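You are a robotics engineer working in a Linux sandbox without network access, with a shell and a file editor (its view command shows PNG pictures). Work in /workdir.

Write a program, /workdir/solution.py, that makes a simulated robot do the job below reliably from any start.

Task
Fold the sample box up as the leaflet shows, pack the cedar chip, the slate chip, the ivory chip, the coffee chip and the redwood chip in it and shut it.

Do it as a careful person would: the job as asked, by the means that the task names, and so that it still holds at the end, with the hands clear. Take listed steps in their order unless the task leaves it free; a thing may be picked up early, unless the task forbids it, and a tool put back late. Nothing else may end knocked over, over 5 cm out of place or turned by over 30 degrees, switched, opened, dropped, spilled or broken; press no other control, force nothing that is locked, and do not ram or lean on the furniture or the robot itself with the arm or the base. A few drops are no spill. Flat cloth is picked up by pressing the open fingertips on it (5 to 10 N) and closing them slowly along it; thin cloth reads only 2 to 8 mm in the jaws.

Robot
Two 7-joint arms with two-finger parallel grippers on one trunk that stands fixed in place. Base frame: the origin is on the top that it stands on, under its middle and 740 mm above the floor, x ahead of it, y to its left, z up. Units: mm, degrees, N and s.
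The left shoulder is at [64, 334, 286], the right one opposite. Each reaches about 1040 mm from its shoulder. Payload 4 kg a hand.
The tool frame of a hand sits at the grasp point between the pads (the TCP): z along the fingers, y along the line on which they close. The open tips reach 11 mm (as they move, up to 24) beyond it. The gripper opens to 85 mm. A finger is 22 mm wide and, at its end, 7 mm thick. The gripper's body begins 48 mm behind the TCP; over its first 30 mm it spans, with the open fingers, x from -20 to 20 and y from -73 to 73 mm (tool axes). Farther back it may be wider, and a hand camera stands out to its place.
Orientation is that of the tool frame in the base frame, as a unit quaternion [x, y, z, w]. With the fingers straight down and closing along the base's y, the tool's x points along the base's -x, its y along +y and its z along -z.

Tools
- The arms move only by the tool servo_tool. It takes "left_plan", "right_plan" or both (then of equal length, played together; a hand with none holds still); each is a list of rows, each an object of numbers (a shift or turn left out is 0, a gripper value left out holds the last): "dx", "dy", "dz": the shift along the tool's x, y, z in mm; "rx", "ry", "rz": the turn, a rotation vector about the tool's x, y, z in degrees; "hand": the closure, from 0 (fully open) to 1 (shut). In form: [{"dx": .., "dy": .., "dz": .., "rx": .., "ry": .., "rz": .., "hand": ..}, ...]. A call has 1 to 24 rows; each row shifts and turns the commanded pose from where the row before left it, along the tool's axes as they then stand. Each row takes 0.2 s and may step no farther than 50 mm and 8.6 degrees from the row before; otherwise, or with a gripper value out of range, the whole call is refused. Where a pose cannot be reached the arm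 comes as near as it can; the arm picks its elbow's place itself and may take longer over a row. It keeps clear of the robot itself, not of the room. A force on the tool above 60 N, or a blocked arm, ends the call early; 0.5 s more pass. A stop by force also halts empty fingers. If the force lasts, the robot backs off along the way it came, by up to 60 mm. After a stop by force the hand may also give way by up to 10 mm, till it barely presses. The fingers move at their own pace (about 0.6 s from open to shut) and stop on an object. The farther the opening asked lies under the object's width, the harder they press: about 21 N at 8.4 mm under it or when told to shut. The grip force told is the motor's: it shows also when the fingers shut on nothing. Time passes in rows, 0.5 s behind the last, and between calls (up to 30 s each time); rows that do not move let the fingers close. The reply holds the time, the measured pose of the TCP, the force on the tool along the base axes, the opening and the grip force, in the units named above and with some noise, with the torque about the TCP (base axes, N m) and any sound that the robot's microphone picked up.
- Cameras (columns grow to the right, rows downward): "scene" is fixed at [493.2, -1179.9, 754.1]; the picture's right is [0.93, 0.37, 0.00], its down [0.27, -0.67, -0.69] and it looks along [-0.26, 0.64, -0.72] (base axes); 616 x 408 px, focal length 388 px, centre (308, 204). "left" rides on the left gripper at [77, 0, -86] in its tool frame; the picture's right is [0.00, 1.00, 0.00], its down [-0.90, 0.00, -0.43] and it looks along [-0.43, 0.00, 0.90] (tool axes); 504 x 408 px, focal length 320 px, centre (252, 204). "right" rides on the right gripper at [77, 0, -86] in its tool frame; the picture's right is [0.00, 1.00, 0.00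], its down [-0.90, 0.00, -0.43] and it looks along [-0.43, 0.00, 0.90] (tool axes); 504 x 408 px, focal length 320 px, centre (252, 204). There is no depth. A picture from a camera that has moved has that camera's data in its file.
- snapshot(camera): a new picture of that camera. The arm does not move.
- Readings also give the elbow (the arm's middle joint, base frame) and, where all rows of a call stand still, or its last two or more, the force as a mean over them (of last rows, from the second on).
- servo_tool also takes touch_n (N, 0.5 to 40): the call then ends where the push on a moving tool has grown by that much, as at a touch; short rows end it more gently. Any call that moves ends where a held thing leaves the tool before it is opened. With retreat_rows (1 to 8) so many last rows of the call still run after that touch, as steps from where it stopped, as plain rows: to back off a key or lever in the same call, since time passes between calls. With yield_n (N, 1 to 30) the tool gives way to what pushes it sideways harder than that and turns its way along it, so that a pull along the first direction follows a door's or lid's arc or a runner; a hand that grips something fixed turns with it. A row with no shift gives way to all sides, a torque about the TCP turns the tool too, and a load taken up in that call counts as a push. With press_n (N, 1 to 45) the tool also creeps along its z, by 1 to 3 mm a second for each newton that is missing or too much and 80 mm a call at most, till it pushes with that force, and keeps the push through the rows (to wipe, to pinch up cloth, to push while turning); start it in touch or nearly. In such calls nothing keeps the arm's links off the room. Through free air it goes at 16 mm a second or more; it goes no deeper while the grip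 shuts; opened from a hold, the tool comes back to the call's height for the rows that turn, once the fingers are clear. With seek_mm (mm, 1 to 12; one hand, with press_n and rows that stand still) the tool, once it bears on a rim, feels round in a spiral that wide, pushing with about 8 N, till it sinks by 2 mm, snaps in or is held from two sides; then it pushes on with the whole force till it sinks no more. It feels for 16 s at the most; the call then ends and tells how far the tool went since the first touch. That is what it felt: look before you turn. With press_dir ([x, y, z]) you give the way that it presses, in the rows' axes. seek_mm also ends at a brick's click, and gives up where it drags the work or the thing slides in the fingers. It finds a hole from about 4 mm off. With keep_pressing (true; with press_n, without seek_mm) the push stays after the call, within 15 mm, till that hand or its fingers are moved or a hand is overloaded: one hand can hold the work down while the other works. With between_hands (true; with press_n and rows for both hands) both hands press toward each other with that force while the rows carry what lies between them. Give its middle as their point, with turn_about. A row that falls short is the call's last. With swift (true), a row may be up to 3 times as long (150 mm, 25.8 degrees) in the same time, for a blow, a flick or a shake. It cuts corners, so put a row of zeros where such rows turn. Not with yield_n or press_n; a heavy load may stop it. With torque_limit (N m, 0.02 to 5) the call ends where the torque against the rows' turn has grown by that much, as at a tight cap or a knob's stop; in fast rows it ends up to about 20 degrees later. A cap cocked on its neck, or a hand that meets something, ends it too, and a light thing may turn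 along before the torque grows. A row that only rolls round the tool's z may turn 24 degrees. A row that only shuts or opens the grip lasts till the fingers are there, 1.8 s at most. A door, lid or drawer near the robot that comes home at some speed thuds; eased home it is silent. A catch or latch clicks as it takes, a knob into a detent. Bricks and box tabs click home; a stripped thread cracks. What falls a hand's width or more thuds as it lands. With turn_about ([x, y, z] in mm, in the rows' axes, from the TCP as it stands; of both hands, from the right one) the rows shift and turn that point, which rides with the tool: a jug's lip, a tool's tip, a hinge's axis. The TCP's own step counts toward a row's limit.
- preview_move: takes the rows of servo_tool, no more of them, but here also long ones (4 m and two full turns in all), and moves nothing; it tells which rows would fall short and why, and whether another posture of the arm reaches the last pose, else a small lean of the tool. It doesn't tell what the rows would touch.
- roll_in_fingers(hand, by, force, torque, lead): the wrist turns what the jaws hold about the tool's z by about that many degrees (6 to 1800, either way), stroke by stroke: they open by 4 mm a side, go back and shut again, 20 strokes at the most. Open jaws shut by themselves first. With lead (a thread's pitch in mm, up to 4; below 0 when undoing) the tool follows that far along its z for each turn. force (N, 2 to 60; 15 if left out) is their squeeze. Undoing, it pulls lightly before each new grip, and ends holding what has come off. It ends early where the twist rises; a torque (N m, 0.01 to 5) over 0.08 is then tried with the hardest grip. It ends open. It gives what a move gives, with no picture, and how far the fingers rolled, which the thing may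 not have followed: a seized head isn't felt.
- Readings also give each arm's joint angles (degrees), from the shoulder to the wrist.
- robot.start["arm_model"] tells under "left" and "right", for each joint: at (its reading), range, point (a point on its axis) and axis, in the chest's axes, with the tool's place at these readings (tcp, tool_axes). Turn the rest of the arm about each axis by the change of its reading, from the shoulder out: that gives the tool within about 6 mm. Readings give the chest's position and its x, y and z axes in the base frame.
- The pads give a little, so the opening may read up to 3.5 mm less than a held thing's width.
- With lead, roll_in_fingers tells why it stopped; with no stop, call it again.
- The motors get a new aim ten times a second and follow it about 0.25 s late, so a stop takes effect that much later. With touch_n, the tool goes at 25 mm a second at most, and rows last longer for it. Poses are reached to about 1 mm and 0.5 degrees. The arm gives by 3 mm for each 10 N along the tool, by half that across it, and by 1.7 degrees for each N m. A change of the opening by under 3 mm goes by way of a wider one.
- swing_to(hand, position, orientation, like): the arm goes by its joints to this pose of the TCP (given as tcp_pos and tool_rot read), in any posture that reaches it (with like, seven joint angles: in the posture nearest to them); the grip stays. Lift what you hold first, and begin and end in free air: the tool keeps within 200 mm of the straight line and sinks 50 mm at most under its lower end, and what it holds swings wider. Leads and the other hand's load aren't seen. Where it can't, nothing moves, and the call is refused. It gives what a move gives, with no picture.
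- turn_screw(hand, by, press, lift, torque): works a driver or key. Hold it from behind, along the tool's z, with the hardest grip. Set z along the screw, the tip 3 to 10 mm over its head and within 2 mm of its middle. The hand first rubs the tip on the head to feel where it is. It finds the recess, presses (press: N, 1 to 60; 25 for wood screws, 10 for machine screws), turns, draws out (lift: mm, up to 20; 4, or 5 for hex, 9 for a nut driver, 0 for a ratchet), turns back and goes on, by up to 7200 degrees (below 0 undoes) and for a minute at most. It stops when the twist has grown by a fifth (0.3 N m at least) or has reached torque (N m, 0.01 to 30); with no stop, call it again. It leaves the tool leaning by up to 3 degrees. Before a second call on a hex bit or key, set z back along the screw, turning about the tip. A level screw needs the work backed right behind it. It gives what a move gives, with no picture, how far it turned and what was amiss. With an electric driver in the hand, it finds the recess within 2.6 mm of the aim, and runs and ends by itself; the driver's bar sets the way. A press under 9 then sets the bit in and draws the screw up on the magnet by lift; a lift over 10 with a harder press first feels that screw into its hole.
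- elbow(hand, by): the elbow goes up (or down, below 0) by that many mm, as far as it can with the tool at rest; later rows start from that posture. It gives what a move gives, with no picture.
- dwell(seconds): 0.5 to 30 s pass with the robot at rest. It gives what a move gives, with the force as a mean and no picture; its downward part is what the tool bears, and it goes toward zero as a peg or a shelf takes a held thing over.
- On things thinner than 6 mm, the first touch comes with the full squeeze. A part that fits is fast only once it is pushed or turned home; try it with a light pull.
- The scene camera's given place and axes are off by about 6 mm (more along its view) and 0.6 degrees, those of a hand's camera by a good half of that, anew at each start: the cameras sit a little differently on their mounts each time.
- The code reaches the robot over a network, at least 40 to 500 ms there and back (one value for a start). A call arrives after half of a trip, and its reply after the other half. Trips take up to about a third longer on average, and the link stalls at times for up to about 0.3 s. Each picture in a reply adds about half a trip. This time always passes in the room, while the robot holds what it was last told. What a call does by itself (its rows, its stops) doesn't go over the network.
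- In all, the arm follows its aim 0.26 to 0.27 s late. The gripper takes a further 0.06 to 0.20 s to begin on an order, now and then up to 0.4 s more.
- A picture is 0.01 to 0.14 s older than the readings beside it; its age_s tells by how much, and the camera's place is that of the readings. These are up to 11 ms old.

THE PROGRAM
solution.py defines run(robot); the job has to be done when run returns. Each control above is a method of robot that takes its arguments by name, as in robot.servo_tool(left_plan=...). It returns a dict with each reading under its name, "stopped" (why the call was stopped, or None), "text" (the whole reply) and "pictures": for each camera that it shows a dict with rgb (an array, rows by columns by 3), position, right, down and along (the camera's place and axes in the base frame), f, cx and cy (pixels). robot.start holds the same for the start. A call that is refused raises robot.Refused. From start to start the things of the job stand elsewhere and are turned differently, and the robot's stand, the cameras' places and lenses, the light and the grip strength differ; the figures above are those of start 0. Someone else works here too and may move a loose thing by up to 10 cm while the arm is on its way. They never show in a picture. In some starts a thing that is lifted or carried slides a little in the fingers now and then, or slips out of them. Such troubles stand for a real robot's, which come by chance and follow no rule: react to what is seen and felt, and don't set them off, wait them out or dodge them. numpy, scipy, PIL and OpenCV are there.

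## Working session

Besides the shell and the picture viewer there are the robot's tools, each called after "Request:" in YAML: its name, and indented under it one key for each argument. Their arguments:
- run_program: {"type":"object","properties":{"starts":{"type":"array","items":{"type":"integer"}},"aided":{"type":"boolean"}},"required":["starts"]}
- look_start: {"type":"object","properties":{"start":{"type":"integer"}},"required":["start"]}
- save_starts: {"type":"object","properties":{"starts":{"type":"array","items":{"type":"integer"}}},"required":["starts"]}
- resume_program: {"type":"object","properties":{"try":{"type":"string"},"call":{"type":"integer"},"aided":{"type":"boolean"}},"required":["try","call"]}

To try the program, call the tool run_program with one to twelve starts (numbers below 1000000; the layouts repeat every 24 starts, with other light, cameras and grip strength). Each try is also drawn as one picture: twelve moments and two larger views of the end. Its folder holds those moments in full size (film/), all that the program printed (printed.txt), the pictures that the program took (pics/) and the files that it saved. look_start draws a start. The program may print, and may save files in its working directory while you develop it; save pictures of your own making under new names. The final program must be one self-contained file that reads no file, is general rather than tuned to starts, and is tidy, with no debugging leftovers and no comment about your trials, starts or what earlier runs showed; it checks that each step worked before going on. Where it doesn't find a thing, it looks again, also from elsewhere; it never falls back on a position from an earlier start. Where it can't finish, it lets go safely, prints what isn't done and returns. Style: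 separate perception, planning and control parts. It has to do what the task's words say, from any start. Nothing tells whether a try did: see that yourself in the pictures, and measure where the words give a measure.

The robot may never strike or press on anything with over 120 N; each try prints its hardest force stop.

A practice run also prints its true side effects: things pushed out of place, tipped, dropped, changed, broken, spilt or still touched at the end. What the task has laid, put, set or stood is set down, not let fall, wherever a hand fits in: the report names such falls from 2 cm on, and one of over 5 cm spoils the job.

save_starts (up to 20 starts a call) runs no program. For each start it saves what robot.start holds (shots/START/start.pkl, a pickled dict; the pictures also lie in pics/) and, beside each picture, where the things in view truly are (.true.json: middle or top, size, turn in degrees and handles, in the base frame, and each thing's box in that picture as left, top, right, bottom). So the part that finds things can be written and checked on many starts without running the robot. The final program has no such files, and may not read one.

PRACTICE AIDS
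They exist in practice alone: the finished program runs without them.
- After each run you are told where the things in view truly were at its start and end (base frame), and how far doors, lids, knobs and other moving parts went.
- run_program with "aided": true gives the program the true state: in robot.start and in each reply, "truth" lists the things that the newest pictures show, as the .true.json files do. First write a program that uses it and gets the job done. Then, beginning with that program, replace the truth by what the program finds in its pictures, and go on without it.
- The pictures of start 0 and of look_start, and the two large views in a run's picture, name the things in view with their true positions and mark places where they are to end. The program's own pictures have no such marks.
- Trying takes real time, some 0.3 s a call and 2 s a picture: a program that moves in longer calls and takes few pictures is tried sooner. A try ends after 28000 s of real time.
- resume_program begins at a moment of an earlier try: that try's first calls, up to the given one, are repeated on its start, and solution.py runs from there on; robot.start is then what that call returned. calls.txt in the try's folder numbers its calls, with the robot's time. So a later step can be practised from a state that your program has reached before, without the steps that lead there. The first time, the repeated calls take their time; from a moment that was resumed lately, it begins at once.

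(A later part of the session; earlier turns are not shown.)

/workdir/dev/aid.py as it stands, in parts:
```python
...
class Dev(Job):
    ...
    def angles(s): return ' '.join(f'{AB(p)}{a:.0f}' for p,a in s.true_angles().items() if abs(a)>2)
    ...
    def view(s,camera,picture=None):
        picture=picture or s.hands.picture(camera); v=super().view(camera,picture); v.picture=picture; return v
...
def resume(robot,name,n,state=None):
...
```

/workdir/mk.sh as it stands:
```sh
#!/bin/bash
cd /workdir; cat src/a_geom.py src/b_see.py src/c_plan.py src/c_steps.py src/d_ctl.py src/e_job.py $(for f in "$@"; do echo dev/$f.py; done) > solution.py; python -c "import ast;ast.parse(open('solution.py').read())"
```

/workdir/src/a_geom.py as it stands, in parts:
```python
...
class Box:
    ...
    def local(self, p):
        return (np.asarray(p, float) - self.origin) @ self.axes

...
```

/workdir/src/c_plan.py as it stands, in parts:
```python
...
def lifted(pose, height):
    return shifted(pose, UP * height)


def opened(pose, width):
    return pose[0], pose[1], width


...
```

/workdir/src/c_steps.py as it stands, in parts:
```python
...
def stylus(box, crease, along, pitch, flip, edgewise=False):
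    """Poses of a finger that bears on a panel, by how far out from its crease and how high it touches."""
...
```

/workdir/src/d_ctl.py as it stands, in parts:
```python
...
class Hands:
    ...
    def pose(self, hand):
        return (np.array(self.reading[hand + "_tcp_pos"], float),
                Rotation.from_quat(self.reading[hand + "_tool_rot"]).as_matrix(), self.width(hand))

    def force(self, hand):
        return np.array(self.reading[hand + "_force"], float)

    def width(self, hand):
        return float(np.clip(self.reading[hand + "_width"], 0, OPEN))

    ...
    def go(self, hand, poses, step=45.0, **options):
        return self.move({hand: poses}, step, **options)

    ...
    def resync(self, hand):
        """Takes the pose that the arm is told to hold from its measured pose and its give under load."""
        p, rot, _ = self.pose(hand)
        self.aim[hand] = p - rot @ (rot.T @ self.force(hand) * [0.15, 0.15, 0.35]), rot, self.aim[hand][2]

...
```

Request:
resume_program:
  try: "078_start19"
  call: 293
  aided: true

```text
start 19: the program ran to its end; ended at 733 s after 8 calls; force stops 0; side effects: sample box is still touched; sample box front is still touched; sample box inner is still touched; picture: runs/079_start19/film.png
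truly, at the start (base frame, mm): sample box middle [254.0, -521.0, 2.0], turned -175.0 degrees; cedar chip middle [336.0, -250.0, 10.0], turned 133.0 degrees; sample box inside top [254.0, -523.0, 3.0], turned -175.0 degrees; slate chip middle [414.0, -157.0, 10.0], turned 1.0 degrees; ivory chip middle [133.0, -109.0, 10.0], turned -110.0 degrees; coffee chip middle [274.0, -149.0, 10.0], turned -157.0 degrees; redwood chip middle [122.0, -242.0, 10.0], turned 107.0 degrees; sample box left side middle [389.0, -510.0, 2.0], turned to 0.0 degrees (shut 90.0, open 0.0); sample box left back ear middle [398.0, -620.0, 2.0], turned to 0.0 degrees (shut 90.0, open 0.0); sample box left front ear middle [380.0, -398.0, 2.0], turned to -0.0 degrees (shut 90.0, open 0.0); sample box left lid wing middle [397.0, -729.0, 2.0], turned to 0.0 degrees (shut 90.0, open 0.0); green t-shirt middle [242.0, 54.0, 41.0], its own corners (two of the hem, then the upper outer ends) [[378.0, 10.0, 2.0], [242.0, 35.0, 1.0], [328.0, 131.0, 3.0], [312.0, -25.0, 1.0]], the middle of its top edge [102.0, 63.0, 9.0], 13% lying open; sample box back wall middle [263.0, -631.0, 2.0], turned to -0.0 degrees (shut 90.0, open 0.0); sample box front wall middle [245.0, -411.0, 2.0], turned to -0.0 degrees (shut 90.0, open 0.0); sample box lid middle [272.0, -737.0, 2.0], turned to 0.0 degrees (shut 90.0, open 0.0); sample box wall top middle [243.0, -383.0, 2.0], turned to -0.0 degrees (shut 90.0, open 0.0)
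truly, at the end (base frame, mm): sample box middle [328.0, -549.0, 1.0], turned -55.0 degrees; cedar chip middle [295.0, -270.0, 10.0], turned 133.0 degrees; sample box inside top [329.0, -548.0, 3.0], turned -55.0 degrees; slate chip middle [414.0, -157.0, 10.0], turned 1.0 degrees; ivory chip middle [133.0, -109.0, 10.0], turned -110.0 degrees; coffee chip middle [274.0, -149.0, 10.0], turned -157.0 degrees; redwood chip middle [122.0, -242.0, 10.0], turned 107.0 degrees; sample box wall top middle [259.0, -598.0, 50.0], turned to 84.7 degrees (shut 90.0, open 0.0); sample box inner wall middle [267.0, -592.0, 28.0], turned to 79.9 degrees (shut 90.0, open 0.0); sample box front wall middle [257.0, -600.0, 26.0], turned to 88.6 degrees (shut 90.0, open 0.0); sample box back wall middle [418.0, -485.0, 2.0], turned to 0.2 degrees (shut 90.0, open 0.0); sample box left side middle [263.0, -458.0, 26.0], turned to 90.0 degrees (shut 90.0, open 0.0); sample box right back ear middle [486.0, -584.0, 25.0], turned to -19.4 degrees (shut 90.0, open 0.0); sample box right side middle [392.0, -640.0, 26.0], turned to 89.9 degrees (shut 90.0, open 0.0); sample box lid middle [504.0, -424.0, 2.0], turned to -0.2 degrees (shut 90.0, open 0.0); sample box left lid wing middle [434.0, -320.0, 2.0], turned to 0.2 degrees (shut 90.0, open 0.0)
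truly, parts that move: sample box left side turns from 90 (shut) to 0 (open) degrees: 0 at the start, 0 to 149.6 on the way, 90 at the end; sample box left back ear turns from 90 (shut) to 0 (open) degrees: 0 at the start, -40.7 to 0.9 on the way, -19.9 at the end; sample box left front ear turns from 90 (shut) to 0 (open) degrees: -0 at the start, -40.8 to 144.5 on the way, 89.5 at the end; sample box left lid wing turns from 90 (shut) to 0 (open) degrees: 0 at the start, 0 to 0.2 on the way, 0.2 at the end; sample box back wall turns from 90 (shut) to 0 (open) degrees: -0 at the start, -2.5 to 0.7 on the way, 0.2 at the end; sample box front wall turns from 90 (shut) to 0 (open) degrees: -0 at the start, -0 to 89.5 on the way, 88.6 at the end; sample box lid turns from 90 (shut) to 0 (open) degrees: 0 at the start, -0.4 to 0 on the way, -0.2 at the end; sample box wall top turns from 90 (shut) to 0 (open) degrees: -0 at the start, -0 to 97.8 on the way, 84.7 at the end
20.7 23.8 [3.  2.3 7.2] [  9.  -81.1  40.5] fw89 wt91 iw71 rs89 rfe90 rbe-19 ls90 lfe90 lbe-20 [328.0, -549.0, 1.0] [ 325.6 -541.3    0. ]
20.5 23.2 [3.5 1.6 7.1] [  9.  -81.5  40.5] fw89 wt90 iw72 rs89 rfe90 rbe-19 ls90 lfe90 lbe-20 [328.0, -549.0, 1.0] [ 325.6 -541.3    0. ]
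20.5 22.5 [2.7 1.1 8.8] [  9.  -81.6  40.5] fw89 wt89 iw73 rs89 rfe90 rbe-19 ls90 lfe90 lbe-20 [328.0, -549.0, 1.0] [ 325.6 -541.3    0. ]
19.7 21.8 [3.5 1.4 9.5] [  9.  -81.8  40.5] fw89 wt88 iw75 rs89 rfe90 rbe-19 ls90 lfe90 lbe-20 [328.0, -549.0, 1.0] [ 325.6 -541.3    0. ]
```

```bash
cd /workdir && cat > dev/t1.py <<'E'
def run(robot):
    J=resume(robot,'078_start19',293); H=J.hands; h='right'; H.resync(h); H.aim[h]=opened(H.aim[h],0)
    def rep(t): w=H.width(h); J.view(h); say(t,w,H.reading['right_gripper_force'],H.force(h),J.box.local(H.pose(h)[0]),J.angles()[:16],H.clicks)
    for i in range(4): H.go(h,[lifted(H.aim[h],1.5)]*3); rep('up')
    for i in range(4): H.go(h,[lifted(H.aim[h],-2.5)]*3); rep('down')
    H.go(h,[opened(H.aim[h],30)]*4); rep('open')
E
./mk.sh aid t1; python - <<'E'
exec(open('/workdir/dev/lib.py').read())
E
```

```text
(no output)
```

Request:
resume_program:
  try: "078_start19"
  call: 293
  aided: true

```text
start 19: the program ran to its end; ended at 742 s after 18 calls; force stops 0; side effects: sample box is still touched; sample box inner is still touched; picture: runs/080_start19/film.png
truly, at the start (base frame, mm): sample box middle [254.0, -521.0, 2.0], turned -175.0 degrees; cedar chip middle [336.0, -250.0, 10.0], turned 133.0 degrees; sample box inside top [254.0, -523.0, 3.0], turned -175.0 degrees; slate chip middle [414.0, -157.0, 10.0], turned 1.0 degrees; ivory chip middle [133.0, -109.0, 10.0], turned -110.0 degrees; coffee chip middle [274.0, -149.0, 10.0], turned -157.0 degrees; redwood chip middle [122.0, -242.0, 10.0], turned 107.0 degrees; sample box left side middle [389.0, -510.0, 2.0], turned to 0.0 degrees (shut 90.0, open 0.0); sample box left back ear middle [398.0, -620.0, 2.0], turned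 to 0.0 degrees (shut 90.0, open 0.0); sample box left front ear middle [380.0, -398.0, 2.0], turned to -0.0 degrees (shut 90.0, open 0.0); sample box left lid wing middle [397.0, -729.0, 2.0], turned to 0.0 degrees (shut 90.0, open 0.0); green t-shirt middle [242.0, 54.0, 41.0], its own corners (two of the hem, then the upper outer ends) [[378.0, 10.0, 2.0], [242.0, 35.0, 1.0], [328.0, 131.0, 3.0], [312.0, -25.0, 1.0]], the middle of its top edge [102.0, 63.0, 9.0], 13% lying open; sample box back wall middle [263.0, -631.0, 2.0], turned to -0.0 degrees (shut 90.0, open 0.0); sample box front wall middle [245.0, -411.0, 2.0], turned to -0.0 degrees (shut 90.0, open 0.0); sample box lid middle [272.0, -737.0, 2.0], turned to 0.0 degrees (shut 90.0, open 0.0); sample box wall top middle [243.0, -383.0, 2.0], turned to -0.0 degrees (shut 90.0, open 0.0)
truly, at the end (base frame, mm): sample box middle [327.0, -549.0, 1.0], turned -55.0 degrees; cedar chip middle [295.0, -270.0, 10.0], turned 133.0 degrees; sample box inside top [328.0, -548.0, 3.0], turned -55.0 degrees; slate chip middle [414.0, -157.0, 10.0], turned 1.0 degrees; ivory chip middle [133.0, -109.0, 10.0], turned -110.0 degrees; coffee chip middle [274.0, -149.0, 10.0], turned -157.0 degrees; redwood chip middle [122.0, -242.0, 10.0], turned 107.0 degrees; sample box wall top middle [257.0, -598.0, 51.0], turned to 75.2 degrees (shut 90.0, open 0.0); sample box inner wall middle [269.0, -590.0, 30.0], turned to 80.6 degrees (shut 90.0, open 0.0); sample box front wall middle [255.0, -600.0, 26.0], turned to 87.7 degrees (shut 90.0, open 0.0); sample box back wall middle [418.0, -486.0, 2.0], turned to 0.2 degrees (shut 90.0, open 0.0); sample box left side middle [263.0, -458.0, 26.0], turned to 90.0 degrees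 (shut 90.0, open 0.0); sample box right back ear middle [485.0, -585.0, 25.0], turned to -19.4 degrees (shut 90.0, open 0.0); sample box right side middle [391.0, -641.0, 26.0], turned to 89.8 degrees (shut 90.0, open 0.0); sample box lid middle [504.0, -425.0, 2.0], turned to -0.2 degrees (shut 90.0, open 0.0); sample box left lid wing middle [434.0, -320.0, 2.0], turned to 0.2 degrees (shut 90.0, open 0.0)
truly, parts that move: sample box left side turns from 90 (shut) to 0 (open) degrees: 0 at the start, 0 to 90 on the way, 90 at the end; sample box left back ear turns from 90 (shut) to 0 (open) degrees: 0 at the start, 0 to 0 on the way, 0 at the end; sample box left front ear turns from 90 (shut) to 0 (open) degrees: -0 at the start, -0 to -0 on the way, -0 at the end; sample box left lid wing turns from 90 (shut) to 0 (open) degrees: 0 at the start, 0 to 0.2 on the way, 0.2 at the end; sample box back wall turns from 90 (shut) to 0 (open) degrees: -0 at the start, -0 to 0.9 on the way, 0.2 at the end; sample box front wall turns from 90 (shut) to 0 (open) degrees: -0 at the start, -0 to 88.8 on the way, 87.7 at the end; sample box lid turns from 90 (shut) to 0 (open) degrees: 0 at the start, -0.2 to 0 on the way, -0.2 at the end; sample box wall top turns from 90 (shut) to 0 (open) degrees: -0 at the start, -0 to 90.9 on the way, 75.2 at the end
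up 20.3 22.8 [5.  1.5 2.3] [  9.  -81.5  40.5] fw89 wt90 iw73 r 0
up 20.1 21.6 [4.5 0.2 0.4] [  9.  -82.   40.5] fw89 wt88 iw74 r 0
up 18.3 26.8 [ 2.5 -0.3  0.2] [  8.8 -82.8  41.5] fw89 wt83 iw82 r 0
up 17.5 24.7 [ 4.3  0.6 -0.9] [  8.5 -83.3  42.6] fw89 wt81 iw86 r 0
down 17.4 23.9 [2.8 0.1 0.5] [  8.2 -83.6  40.9] fw89 wt80 iw87 r 0
down 17.4 22.6 [ 2.  -0.3  6.4] [  8.3 -83.7  40.8] fw89 wt79 iw88 r 0
down 16.8 22.6 [ 0.   0.1 11.6] [  8.2 -83.8  40.8] fw89 wt79 iw89 r 0
down 16.8 21.5 [ 0.   1.2 17.1] [  8.2 -83.9  40.8] fw89 wt78 iw90 r 0
open 30.6 1.3 [1.8 1.4 0.7] [  8.1 -83.8  41.4] fw88 wt75 iw81 r 0
```

```bash
cd /workdir && cat > dev/t1.py <<'E'
def run(robot):
    J=resume(robot,'078_start19',293); H=J.hands; h='right'; H.resync(h); H.aim[h]=opened(H.aim[h],0)
    def rep(t): w=H.width(h); J.view(h); say(t,w,H.reading['right_gripper_force'],H.force(h),J.box.local(H.pose(h)[0]),J.angles()[:16],H.clicks)
    P=lambda pitch,z=12,x=-10.5:stylus(J.box,'front wall',0,pitch,1)(x,z)
    for i in range(4):
        H.go(h,[P(a,13,-8) for a in (-5,0,5,10,5,0,-5,-10)]); rep('rock')
    H.go(h,[opened(H.aim[h],30)]*4); rep('open')
E
./mk.sh aid t1
```

```text
(no output)
```

Request:
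resume_program:
  try: "078_start19"
  call: 293
  aided: true

```text
start 19: the program ran to its end; ended at 750 s after 22 calls; force stops 0; side effects: sample box is still touched; picture: runs/081_start19/film.png
truly, at the start (base frame, mm): sample box middle [254.0, -521.0, 2.0], turned -175.0 degrees; cedar chip middle [336.0, -250.0, 10.0], turned 133.0 degrees; sample box inside top [254.0, -523.0, 3.0], turned -175.0 degrees; slate chip middle [414.0, -157.0, 10.0], turned 1.0 degrees; ivory chip middle [133.0, -109.0, 10.0], turned -110.0 degrees; coffee chip middle [274.0, -149.0, 10.0], turned -157.0 degrees; redwood chip middle [122.0, -242.0, 10.0], turned 107.0 degrees; sample box left side middle [389.0, -510.0, 2.0], turned to 0.0 degrees (shut 90.0, open 0.0); sample box left back ear middle [398.0, -620.0, 2.0], turned to 0.0 degrees (shut 90.0, open 0.0); sample box left front ear middle [380.0, -398.0, 2.0], turned to -0.0 degrees (shut 90.0, open 0.0); sample box left lid wing middle [397.0, -729.0, 2.0], turned to 0.0 degrees (shut 90.0, open 0.0); green t-shirt middle [242.0, 54.0, 41.0], its own corners (two of the hem, then the upper outer ends) [[378.0, 10.0, 2.0], [242.0, 35.0, 1.0], [328.0, 131.0, 3.0], [312.0, -25.0, 1.0]], the middle of its top edge [102.0, 63.0, 9.0], 13% lying open; sample box back wall middle [263.0, -631.0, 2.0], turned to -0.0 degrees (shut 90.0, open 0.0); sample box front wall middle [245.0, -411.0, 2.0], turned to -0.0 degrees (shut 90.0, open 0.0); sample box lid middle [272.0, -737.0, 2.0], turned to 0.0 degrees (shut 90.0, open 0.0); sample box wall top middle [243.0, -383.0, 2.0], turned to -0.0 degrees (shut 90.0, open 0.0)
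truly, at the end (base frame, mm): sample box middle [325.0, -549.0, 1.0], turned -56.0 degrees; cedar chip middle [295.0, -270.0, 10.0], turned 133.0 degrees; sample box inside top [326.0, -548.0, 3.0], turned -56.0 degrees; slate chip middle [414.0, -157.0, 10.0], turned 1.0 degrees; ivory chip middle [133.0, -109.0, 10.0], turned -110.0 degrees; coffee chip middle [274.0, -149.0, 10.0], turned -157.0 degrees; redwood chip middle [122.0, -242.0, 10.0], turned 107.0 degrees; sample box wall top middle [256.0, -596.0, 50.0], turned to 77.8 degrees (shut 90.0, open 0.0); sample box inner wall middle [259.0, -594.0, 27.0], turned to 101.2 degrees (shut 90.0, open 0.0); sample box front wall middle [253.0, -598.0, 26.0], turned to 89.5 degrees (shut 90.0, open 0.0); sample box back wall middle [416.0, -487.0, 2.0], turned to 0.3 degrees (shut 90.0, open 0.0); sample box left side middle [262.0, -457.0, 26.0], turned to 89.7 degrees (shut 90.0, open 0.0); sample box right back ear middle [482.0, -588.0, 25.0], turned to -19.4 degrees (shut 90.0, open 0.0); sample box lid middle [504.0, -428.0, 2.0], turned to -0.3 degrees (shut 90.0, open 0.0); sample box right side middle [387.0, -642.0, 26.0], turned to 89.5 degrees (shut 90.0, open 0.0); sample box left lid wing middle [436.0, -322.0, 2.0], turned to 0.2 degrees (shut 90.0, open 0.0)
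truly, parts that move: sample box left side turns from 90 (shut) to 0 (open) degrees: 0 at the start, 0 to 90 on the way, 89.7 at the end; sample box left back ear turns from 90 (shut) to 0 (open) degrees: 0 at the start, 0 to 0 on the way, 0 at the end; sample box left front ear turns from 90 (shut) to 0 (open) degrees: -0 at the start, -0 to -0 on the way, -0 at the end; sample box left lid wing turns from 90 (shut) to 0 (open) degrees: 0 at the start, 0 to 0.2 on the way, 0.2 at the end; sample box back wall turns from 90 (shut) to 0 (open) degrees: -0 at the start, -0 to 0.6 on the way, 0.3 at the end; sample box front wall turns from 90 (shut) to 0 (open) degrees: -0 at the start, -0 to 90.4 on the way, 89.5 at the end; sample box lid turns from 90 (shut) to 0 (open) degrees: 0 at the start, -0.3 to 0 on the way, -0.3 at the end; sample box wall top turns from 90 (shut) to 0 (open) degrees: -0 at the start, -0 to 90.9 on the way, 77.8 at the end
rock 9.7 27.6 [-1.1 -2.2  5.5] [  4.5 -88.5  40.9] fw90 wt71 iw109  0
rock 9.7 27.5 [ 1.  -1.9 -0.2] [  2.3 -88.6  39.5] fw90 wt76 iw105  0
rock 9.7 27.5 [-0.7  0.4 -1.4] [  2.7 -88.4  38.8] fw90 wt77 iw104  0
rock 9.7 27.7 [ 2.3  1.7 -0.9] [  2.7 -88.5  39. ] fw90 wt78 iw103  0
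open 30.3 0.1 [-0.1  1.4 -0.2] [  2.8 -89.6  39.3] fw90 wt78 iw101  0
```

```bash
cd /workdir && wc -l src/*.py dev/*.py && cat mk.sh
```

```text
   225 src/a_geom.py
   421 src/b_see.py
   583 src/c_plan.py
   335 src/c_steps.py
   129 src/d_ctl.py
   495 src/e_job.py
    77 dev/aid.py
    66 dev/base.py
    30 dev/e1.py
    19 dev/e2.py
    35 dev/e3.py
    39 dev/e4.py
    36 dev/e5.py
    12 dev/e6.py
     8 dev/e7.py
    38 dev/f1.py
    15 dev/f2.py
    17 dev/f3.py
    50 dev/fake.py
   588 dev/g0.py
    28 dev/g1.py
     4 dev/g2.py
     6 dev/g3.py
    26 dev/j1.py
     7 dev/j2.py
    34 dev/lib.py
    20 dev/m1.py
     7 dev/m2.py
     8 dev/off.py
    13 dev/p0.py
    21 dev/p1.py
    21 dev/p2.py
    14 dev/p3.py
    19 dev/p4.py
     6 dev/p5.py
    15 dev/p6.py
     9 dev/p7.py
    14 dev/rooms.py
    11 dev/sheet.py
    20 dev/survey.py
     7 dev/t1.py
    12 dev/view.py
  3540 total
#!/bin/bash
cd /workdir; cat src/a_geom.py src/b_see.py src/c_plan.py src/c_steps.py src/d_ctl.py src/e_job.py $(for f in "$@"; do echo dev/$f.py; done) > solution.py; python -c "import ast;ast.parse(open('solution.py').read())"
```

```bash
cd /workdir && cat src/a_geom.py src/d_ctl.py
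```

```text
"""Folds the sample box, packs the five chips and shuts the lid.

Parts: geometry (the blank's net), perception, planning, control, and the job itself.
Lengths are in mm, angles in degrees, forces in N.
"""
import contextlib
import itertools
import re

import cv2
import numpy as np
from scipy import ndimage, sparse
from scipy.sparse.csgraph import dijkstra
from scipy.spatial import ConvexHull, KDTree
from scipy.spatial.transform import Rotation

# ======================================================================================
# Geometry
# ======================================================================================

UP = np.array([0.0, 0.0, 1.0])
FLIPS = (1, -1)


class Trouble(Exception):
    """A step could not be planned or did not work."""


def unit(v):
    v = np.asarray(v, float)
    return v / np.maximum(np.linalg.norm(v, axis=-1, keepdims=True), 1e-9)


def dot(a, b):
    return np.sum(a * b, axis=-1)


def turn(axis, degrees):
    x, y, z = unit(axis)
    cross = np.array([[0, -z, y], [z, 0, -x], [-y, x, 0]])
    return np.eye(3) + sind(degrees) * cross + (1 - cosd(degrees)) * cross @ cross


def cosd(degrees):
    return np.cos(np.radians(degrees))


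def sind(degrees):
    return np.sin(np.radians(degrees))


def wrap(degrees, period=360.0):
    return (degrees + period / 2) % period - period / 2


def heading(degrees):
    return np.array([cosd(degrees), sind(degrees), 0.0])


def bearing(v):
    return np.degrees(np.arctan2(v[..., 1], v[..., 0]))


def tool_frame(along, closing):
    """Orientation of a hand whose fingers point `along` and close along `closing`."""
    z = unit(along)
    y = unit(closing - z * (closing @ z))
    return np.column_stack([np.cross(y, z), y, z])


def tip_reach(width):
    """How far the fingertips stand out beyond the TCP at this opening."""
    return np.sqrt(57.5 ** 2 - (width / 2 - 5.7) ** 2) - 33.0


def level(points, height=0.0):
    return np.concatenate([points, np.full((*points.shape[:-1], 1), height)], -1)


def lattice(low, high, step):
    return np.stack(np.meshgrid(*[np.arange(a, b + step / 2, step) for a, b in zip(low, high)], indexing="ij"), -1)


def rim(outline, step, margin=3.0):
    """Points along a polygon's sides, with their outward normals."""
    outline = np.asarray(outline, float)
    ahead = np.roll(outline, -1, 0)
    winding = np.sign(np.sum(outline[:, 0] * ahead[:, 1] - outline[:, 1] * ahead[:, 0]))
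    points, normals = [], []
    for a, b in zip(outline, ahead):
        length = np.linalg.norm(b - a) - 2 * margin
        count = int(round(length / step))
        along = unit(b - a)
        points += [a + along * (margin + length * (k + 0.5) / count) for k in range(count)]
        normals += [winding * np.array([along[1], -along[0]])] * max(count, 0)
    return np.array(points).reshape(-1, 2), np.array(normals).reshape(-1, 2)


CARD = 3.0
WALL = 48.0
CHIP = np.array([45.0, 70.0, 19.0])
SIDE_X, EAR_Y, END_Y, LID_Y, FLAP_Y, WING_X = 111.5, 83.3, 86.5, 134.4, 297.7, 107.0


def _net():
    """The flat blank: panel -> (parent, point on its crease, direction away from it, outline).

    The origin is the middle of the base, X runs to the right side and Y towards the lid.
    """
    def strip(half, y0, y1):
        return [(-half, y0), (half, y0), (half, y1), (-half, y1)]

    inner = [(109.5, -141.5), (106.5, -186.5), (80, -186.5), (78, -189.3), (48.5, -189.3), (46.5, -186.5)]
    net = {
        "base": (None, (0, 0), (0, 1), strip(SIDE_X, -END_Y, END_Y)),
        "front wall": ("base", (0, -END_Y), (0, -1), strip(SIDE_X, -END_Y, -134.6)),
        "wall top": ("front wall", (0, -134.6), (0, -1), strip(110.0, -134.6, -141.5)),
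        "inner wall": ("wall top", (0, -141.5), (0, -1), inner + [(-x, y) for x, y in inner[::-1]]),
        "back wall": ("base", (0, END_Y), (0, 1), strip(SIDE_X, END_Y, LID_Y)),
        "lid": ("back wall", (0, LID_Y), (0, 1), strip(WING_X, LID_Y, FLAP_Y)),
        "lid flap": ("lid", (0, FLAP_Y), (0, 1), [(-102, FLAP_Y), (102, FLAP_Y), (90, 336), (-90, 336)]),
    }
    for word, s in (("right", 1), ("left", -1)):
        def mirrored(points):
            return [(s * x, y) for x, y in points]

        side = word + " side"
        net[side] = ("base", (s * SIDE_X, 0), (s, 0),
                     mirrored([(SIDE_X, -EAR_Y), (159.5, -EAR_Y), (159.5, EAR_Y), (SIDE_X, EAR_Y)]))
        net[word + " front ear"] = (side, (s * 136, -EAR_Y), (0, -1), mirrored(
            [(114.5, -EAR_Y), (114.5, -142), (147.5, -142), (157.5, -123.5), (157.5, -EAR_Y)]))
        net[word + " back ear"] = (side, (s * 136, EAR_Y), (0, 1), mirrored(
            [(114.5, EAR_Y), (114.5, 137.5), (147.5, 137.5), (157.5, 118.5), (157.5, EAR_Y)]))
        net[word + " lid wing"] = ("lid", (s * WING_X, 225), (s, 0), mirrored(
            [(WING_X, 140), (117, 146), (126, 152), (137, 167), (146.8, 185), (146.5, 275), (WING_X, 290)]))
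    return {name: (parent, np.array([*at, CARD / 2]), np.array([*out, 0.0]), np.array(outline, float))
            for name, (parent, at, out, outline) in net.items()}


NET = _net()
HULLS = {panel: ConvexHull(NET[panel][3]).equations for panel in NET}
SIDES = ("left side", "right side")


def covers(panel, flat, margin=0.0):
    return (flat @ HULLS[panel][:, :2].T + HULLS[panel][:, 2] < margin).all(-1)


def on_blank(flat, margin=0.0):
    return np.any([covers(panel, flat, margin) for panel in NET], 0)


def family(panel):
    """The panel and all that hang on it."""
    return [panel] + [member for child in NET if NET[child][0] == panel for member in family(child)]


def side_sign(panel):
    return np.sign(NET[panel][1][0])


class Box:
    """Where the blank lies, how far each crease is folded, and whether it is tipped onto an end wall."""

    def __init__(self, origin, yaw, angles=None, rests_on="base"):
        self.origin = np.array([origin[0], origin[1], 0.0])
        self.yaw, self.rests_on = float(yaw), rests_on
        self.angles = dict.fromkeys(NET, 0.0) | (angles or {})
        self.axes = turn(UP, self.yaw)
        self._placed = {None: self._hinged(self.axes, self.origin, rests_on, -self.angles[rests_on])}

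    @staticmethod
    def _hinged(rot, shift, panel, angle):
        _, at, (x, y, _), _ = NET[panel]
        own = turn((y, -x, 0), angle)
        return rot @ own, shift + rot @ (at - own @ at)

    def folded(self, angles, rests_on=None):
        return Box(self.origin, self.yaw, self.angles | angles, rests_on or self.rests_on)

    def moved(self, x, y, yaw):
        return Box((x, y), yaw, self.angles, self.rests_on)

    def placement(self, panel=None):
        """Rotation and shift that take the panel from the flat net to the base frame."""
        if panel not in self._placed:
            self._placed[panel] = self._hinged(*self.placement(NET[panel][0]), panel, self.angles[panel])
        return self._placed[panel]

    def point(self, p, panel=None):
        rot, shift = self.placement(panel)
        return np.asarray(p, float) @ rot.T + shift

    def local(self, p):
        return (np.asarray(p, float) - self.origin) @ self.axes

    def crease(self, panel):
        """A point on the panel's crease, its unfolded direction and the side it folds to."""
        parent, at, out, _ = NET[panel]
        rot = self.placement(parent)[0]
        return self.point(at, parent), rot @ out, rot @ UP

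    def plates(self, panels=NET):
        """The panels as blocks (middle, axes, half sizes)."""
        spans = {panel: (NET[panel][3].min(0), NET[panel][3].max(0)) for panel in panels}
        return [(self.point([*(low + high) / 2, CARD / 2], panel), self.placement(panel)[0],
                 np.array([*(high - low) / 2, CARD / 2])) for panel, (low, high) in spans.items()]

    def edge_points(self):
        """Points along all the panels' edges."""
        return np.concatenate([self.point(level(np.concatenate([flat, rim(flat, 35.0)[0]]), CARD / 2), panel)
                               for panel, (_, _, _, flat) in NET.items()])

    def balance_point(self):
        middles, _, halves = (np.array(part) for part in zip(*self.plates()))
        return np.average(middles, 0, halves.prod(1))


class Chip:
    """A chip lying flat: its middle and the direction of its short side."""

    def __init__(self, centre, yaw):
        self.centre, self.yaw = np.asarray(centre, float), float(yaw)
        self.axes = turn(UP, self.yaw)
        self.block = self.centre, self.axes, CHIP / 2


# ======================================================================================
# Control
# ======================================================================================

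class Hands:
    """Turns poses into servo rows and keeps the latest readings."""

    def __init__(self, robot, arms):
        self.robot, self.arms, self.reading = robot, arms, robot.start
        self.aim = {hand: self.pose(hand) for hand in HANDS}
        self.clicks = 0

    def note(self, reply):
        if "left_tcp_pos" in reply:
            self.reading = reply
        self.clicks += sum(line.count("click") for line in reply["text"].splitlines() if "heard" in line)
        return reply

    def pose(self, hand):
        return (np.array(self.reading[hand + "_tcp_pos"], float),
                Rotation.from_quat(self.reading[hand + "_tool_rot"]).as_matrix(), self.width(hand))

    def force(self, hand):
        return np.array(self.reading[hand + "_force"], float)

    def width(self, hand):
        return float(np.clip(self.reading[hand + "_width"], 0, OPEN))

    def holds(self, hand):
        """Whether the fingers press on something thicker than card."""
        return self.width(hand) > max(self.aim[hand][2] + 8, 15) and self.reading[hand + "_gripper_force"] > 5

    def picture(self, camera):
        return self.note(self.robot.snapshot(camera=camera))["pictures"][camera]

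    def dwell(self, seconds):
        self.note(self.robot.dwell(seconds=seconds))

    def waypoints(self, paths, step):
        """Equally long paths, cut into poses that are one row apart."""
        last, points = dict(self.aim), []
        for poses in zip(*paths.values()):
            spins = [Rotation.from_matrix(last[hand][1].T @ pose[1]).as_rotvec(degrees=True) for hand, pose in zip(paths, poses)]
            count = int(max(np.ceil(max(np.linalg.norm(pose[0] - last[hand][0]) / step, np.linalg.norm(spin) / 8.0, 1))
                            for hand, pose, spin in zip(paths, poses, spins)))
            for t in np.arange(1, count) / count:
                points.append({hand: (last[hand][0] * (1 - t) + pose[0] * t,
                                      last[hand][1] @ turn(spin, np.linalg.norm(spin) * t), last[hand][2])
                               for hand, pose, spin in zip(paths, poses, spins)})
            points.append(dict(zip(paths, poses)))
            last |= points[-1]
        return points

    def rows(self, hand, points):
        rows = []
        for (p, rot, _), (q, goal, width) in itertools.pairwise([self.aim[hand]] + [point[hand] for point in points]):
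            values = [*(q - p) @ rot, *Rotation.from_matrix(rot.T @ goal).as_rotvec(degrees=True), np.clip(1 - width / OPEN, 0, 1)]
            rows.append(dict(zip(("dx", "dy", "dz", "rx", "ry", "rz", "hand"), map(float, values))))
        return rows

    def rows_till_astray(self, hand, points):
        """How many rows the arm can run before its elbow strays from where the planner counts on it."""
        arm, joints = self.arms[hand], np.array(self.reading[hand + "_joint angles"])
        for count, point in enumerate(points):
            joints, elbow = arm.follow(joints, point[hand])
            if np.linalg.norm(elbow - arm.posture(*point[hand][:2])[0]) > 80 or joints[5] < 9 or abs(joints[6]) > 173:
                return count
        return len(points)

    def move(self, paths, step=45.0, holding=False, **options):
        """Runs one or both hands through their poses; True if a touch ended the move early."""
        points = self.waypoints(paths, step)
        while points:
            count = 24
            for hand in () if options else paths:
                if self.rows_till_astray(hand, points[:3]) < len(points[:3]):
                    self.note(self.robot.elbow(hand=hand, by=300))
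                count = min(count, max(self.rows_till_astray(hand, points[:24]), 3))
            batch = points[:count]
            reply = self.note(self.robot.servo_tool(**{hand + "_plan": self.rows(hand, batch) for hand in paths}, **options))
            stopped, points = reply["stopped"] or "", points[count:]
            self.aim |= batch[-1]
            if not (stopped or options or "out of reach" in reply["text"] or "short by" in reply["text"]):
                continue
            for hand in paths:
                self.resync(hand)
            if "left the tool" in stopped and not holding:
                row = re.search(r"row (\d+)", stopped)
                points = batch[int(row.group(1)) if row else count:] + points
            elif stopped and "touch_n" in options and "touch" in stopped:
                return True
            elif stopped or not options and max(np.linalg.norm(self.aim[hand][0] - batch[-1][hand][0]) for hand in paths) > 12:
                raise Trouble(f"the move of the {' and '.join(paths)} hand ended early: {stopped or 'out of reach'}")
            if points:
                points = self.waypoints({hand: [point[hand] for point in points] for hand in paths}, 48.0)
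        return False

    def go(self, hand, poses, step=45.0, **options):
        return self.move({hand: poses}, step, **options)

    def arrive(self, hand, poses, step=45.0, **options):
        """A move that ends in free air, where the reading tells the true aim."""
        self.go(hand, list(poses) + [poses[-1]] * 2, step, **options)
        self.aim[hand] = opened(self.pose(hand), poses[-1][2])

    def resync(self, hand):
        """Takes the pose that the arm is told to hold from its measured pose and its give under load."""
        p, rot, _ = self.pose(hand)
        self.aim[hand] = p - rot @ (rot.T @ self.force(hand) * [0.15, 0.15, 0.35]), rot, self.aim[hand][2]

    def straighten(self, hand):
        """In free air, brings an arm whose wrist has flipped back to the planned posture."""
        if self.reading[hand + "_joint angles"][5] < 0:
            p, rot, width = lifted(self.aim[hand], max(300 - self.aim[hand][0][2], 0))
            self.note(self.robot.swing_to(hand=hand, position=p.tolist(), like=self.arms[hand].joints((p, rot)).tolist(),
                                          orientation=Rotation.from_matrix(rot).as_quat().tolist()))
            self.aim[hand] = opened(self.pose(hand), width)

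    def press(self, hand, force, rows=8, **options):
        """Pushes straight down with a set force."""
        self.go(hand, [self.aim[hand]] * rows, press_n=float(force),
                press_dir=[float(v) for v in -self.aim[hand][1][2]], **options)

    def lift(self, hand, height=70.0):
        """Eases off what the hand presses on and rises."""
        self.resync(hand)
        self.arrive(hand, [lifted(self.aim[hand], up) for up in (6, 12, height)])
```

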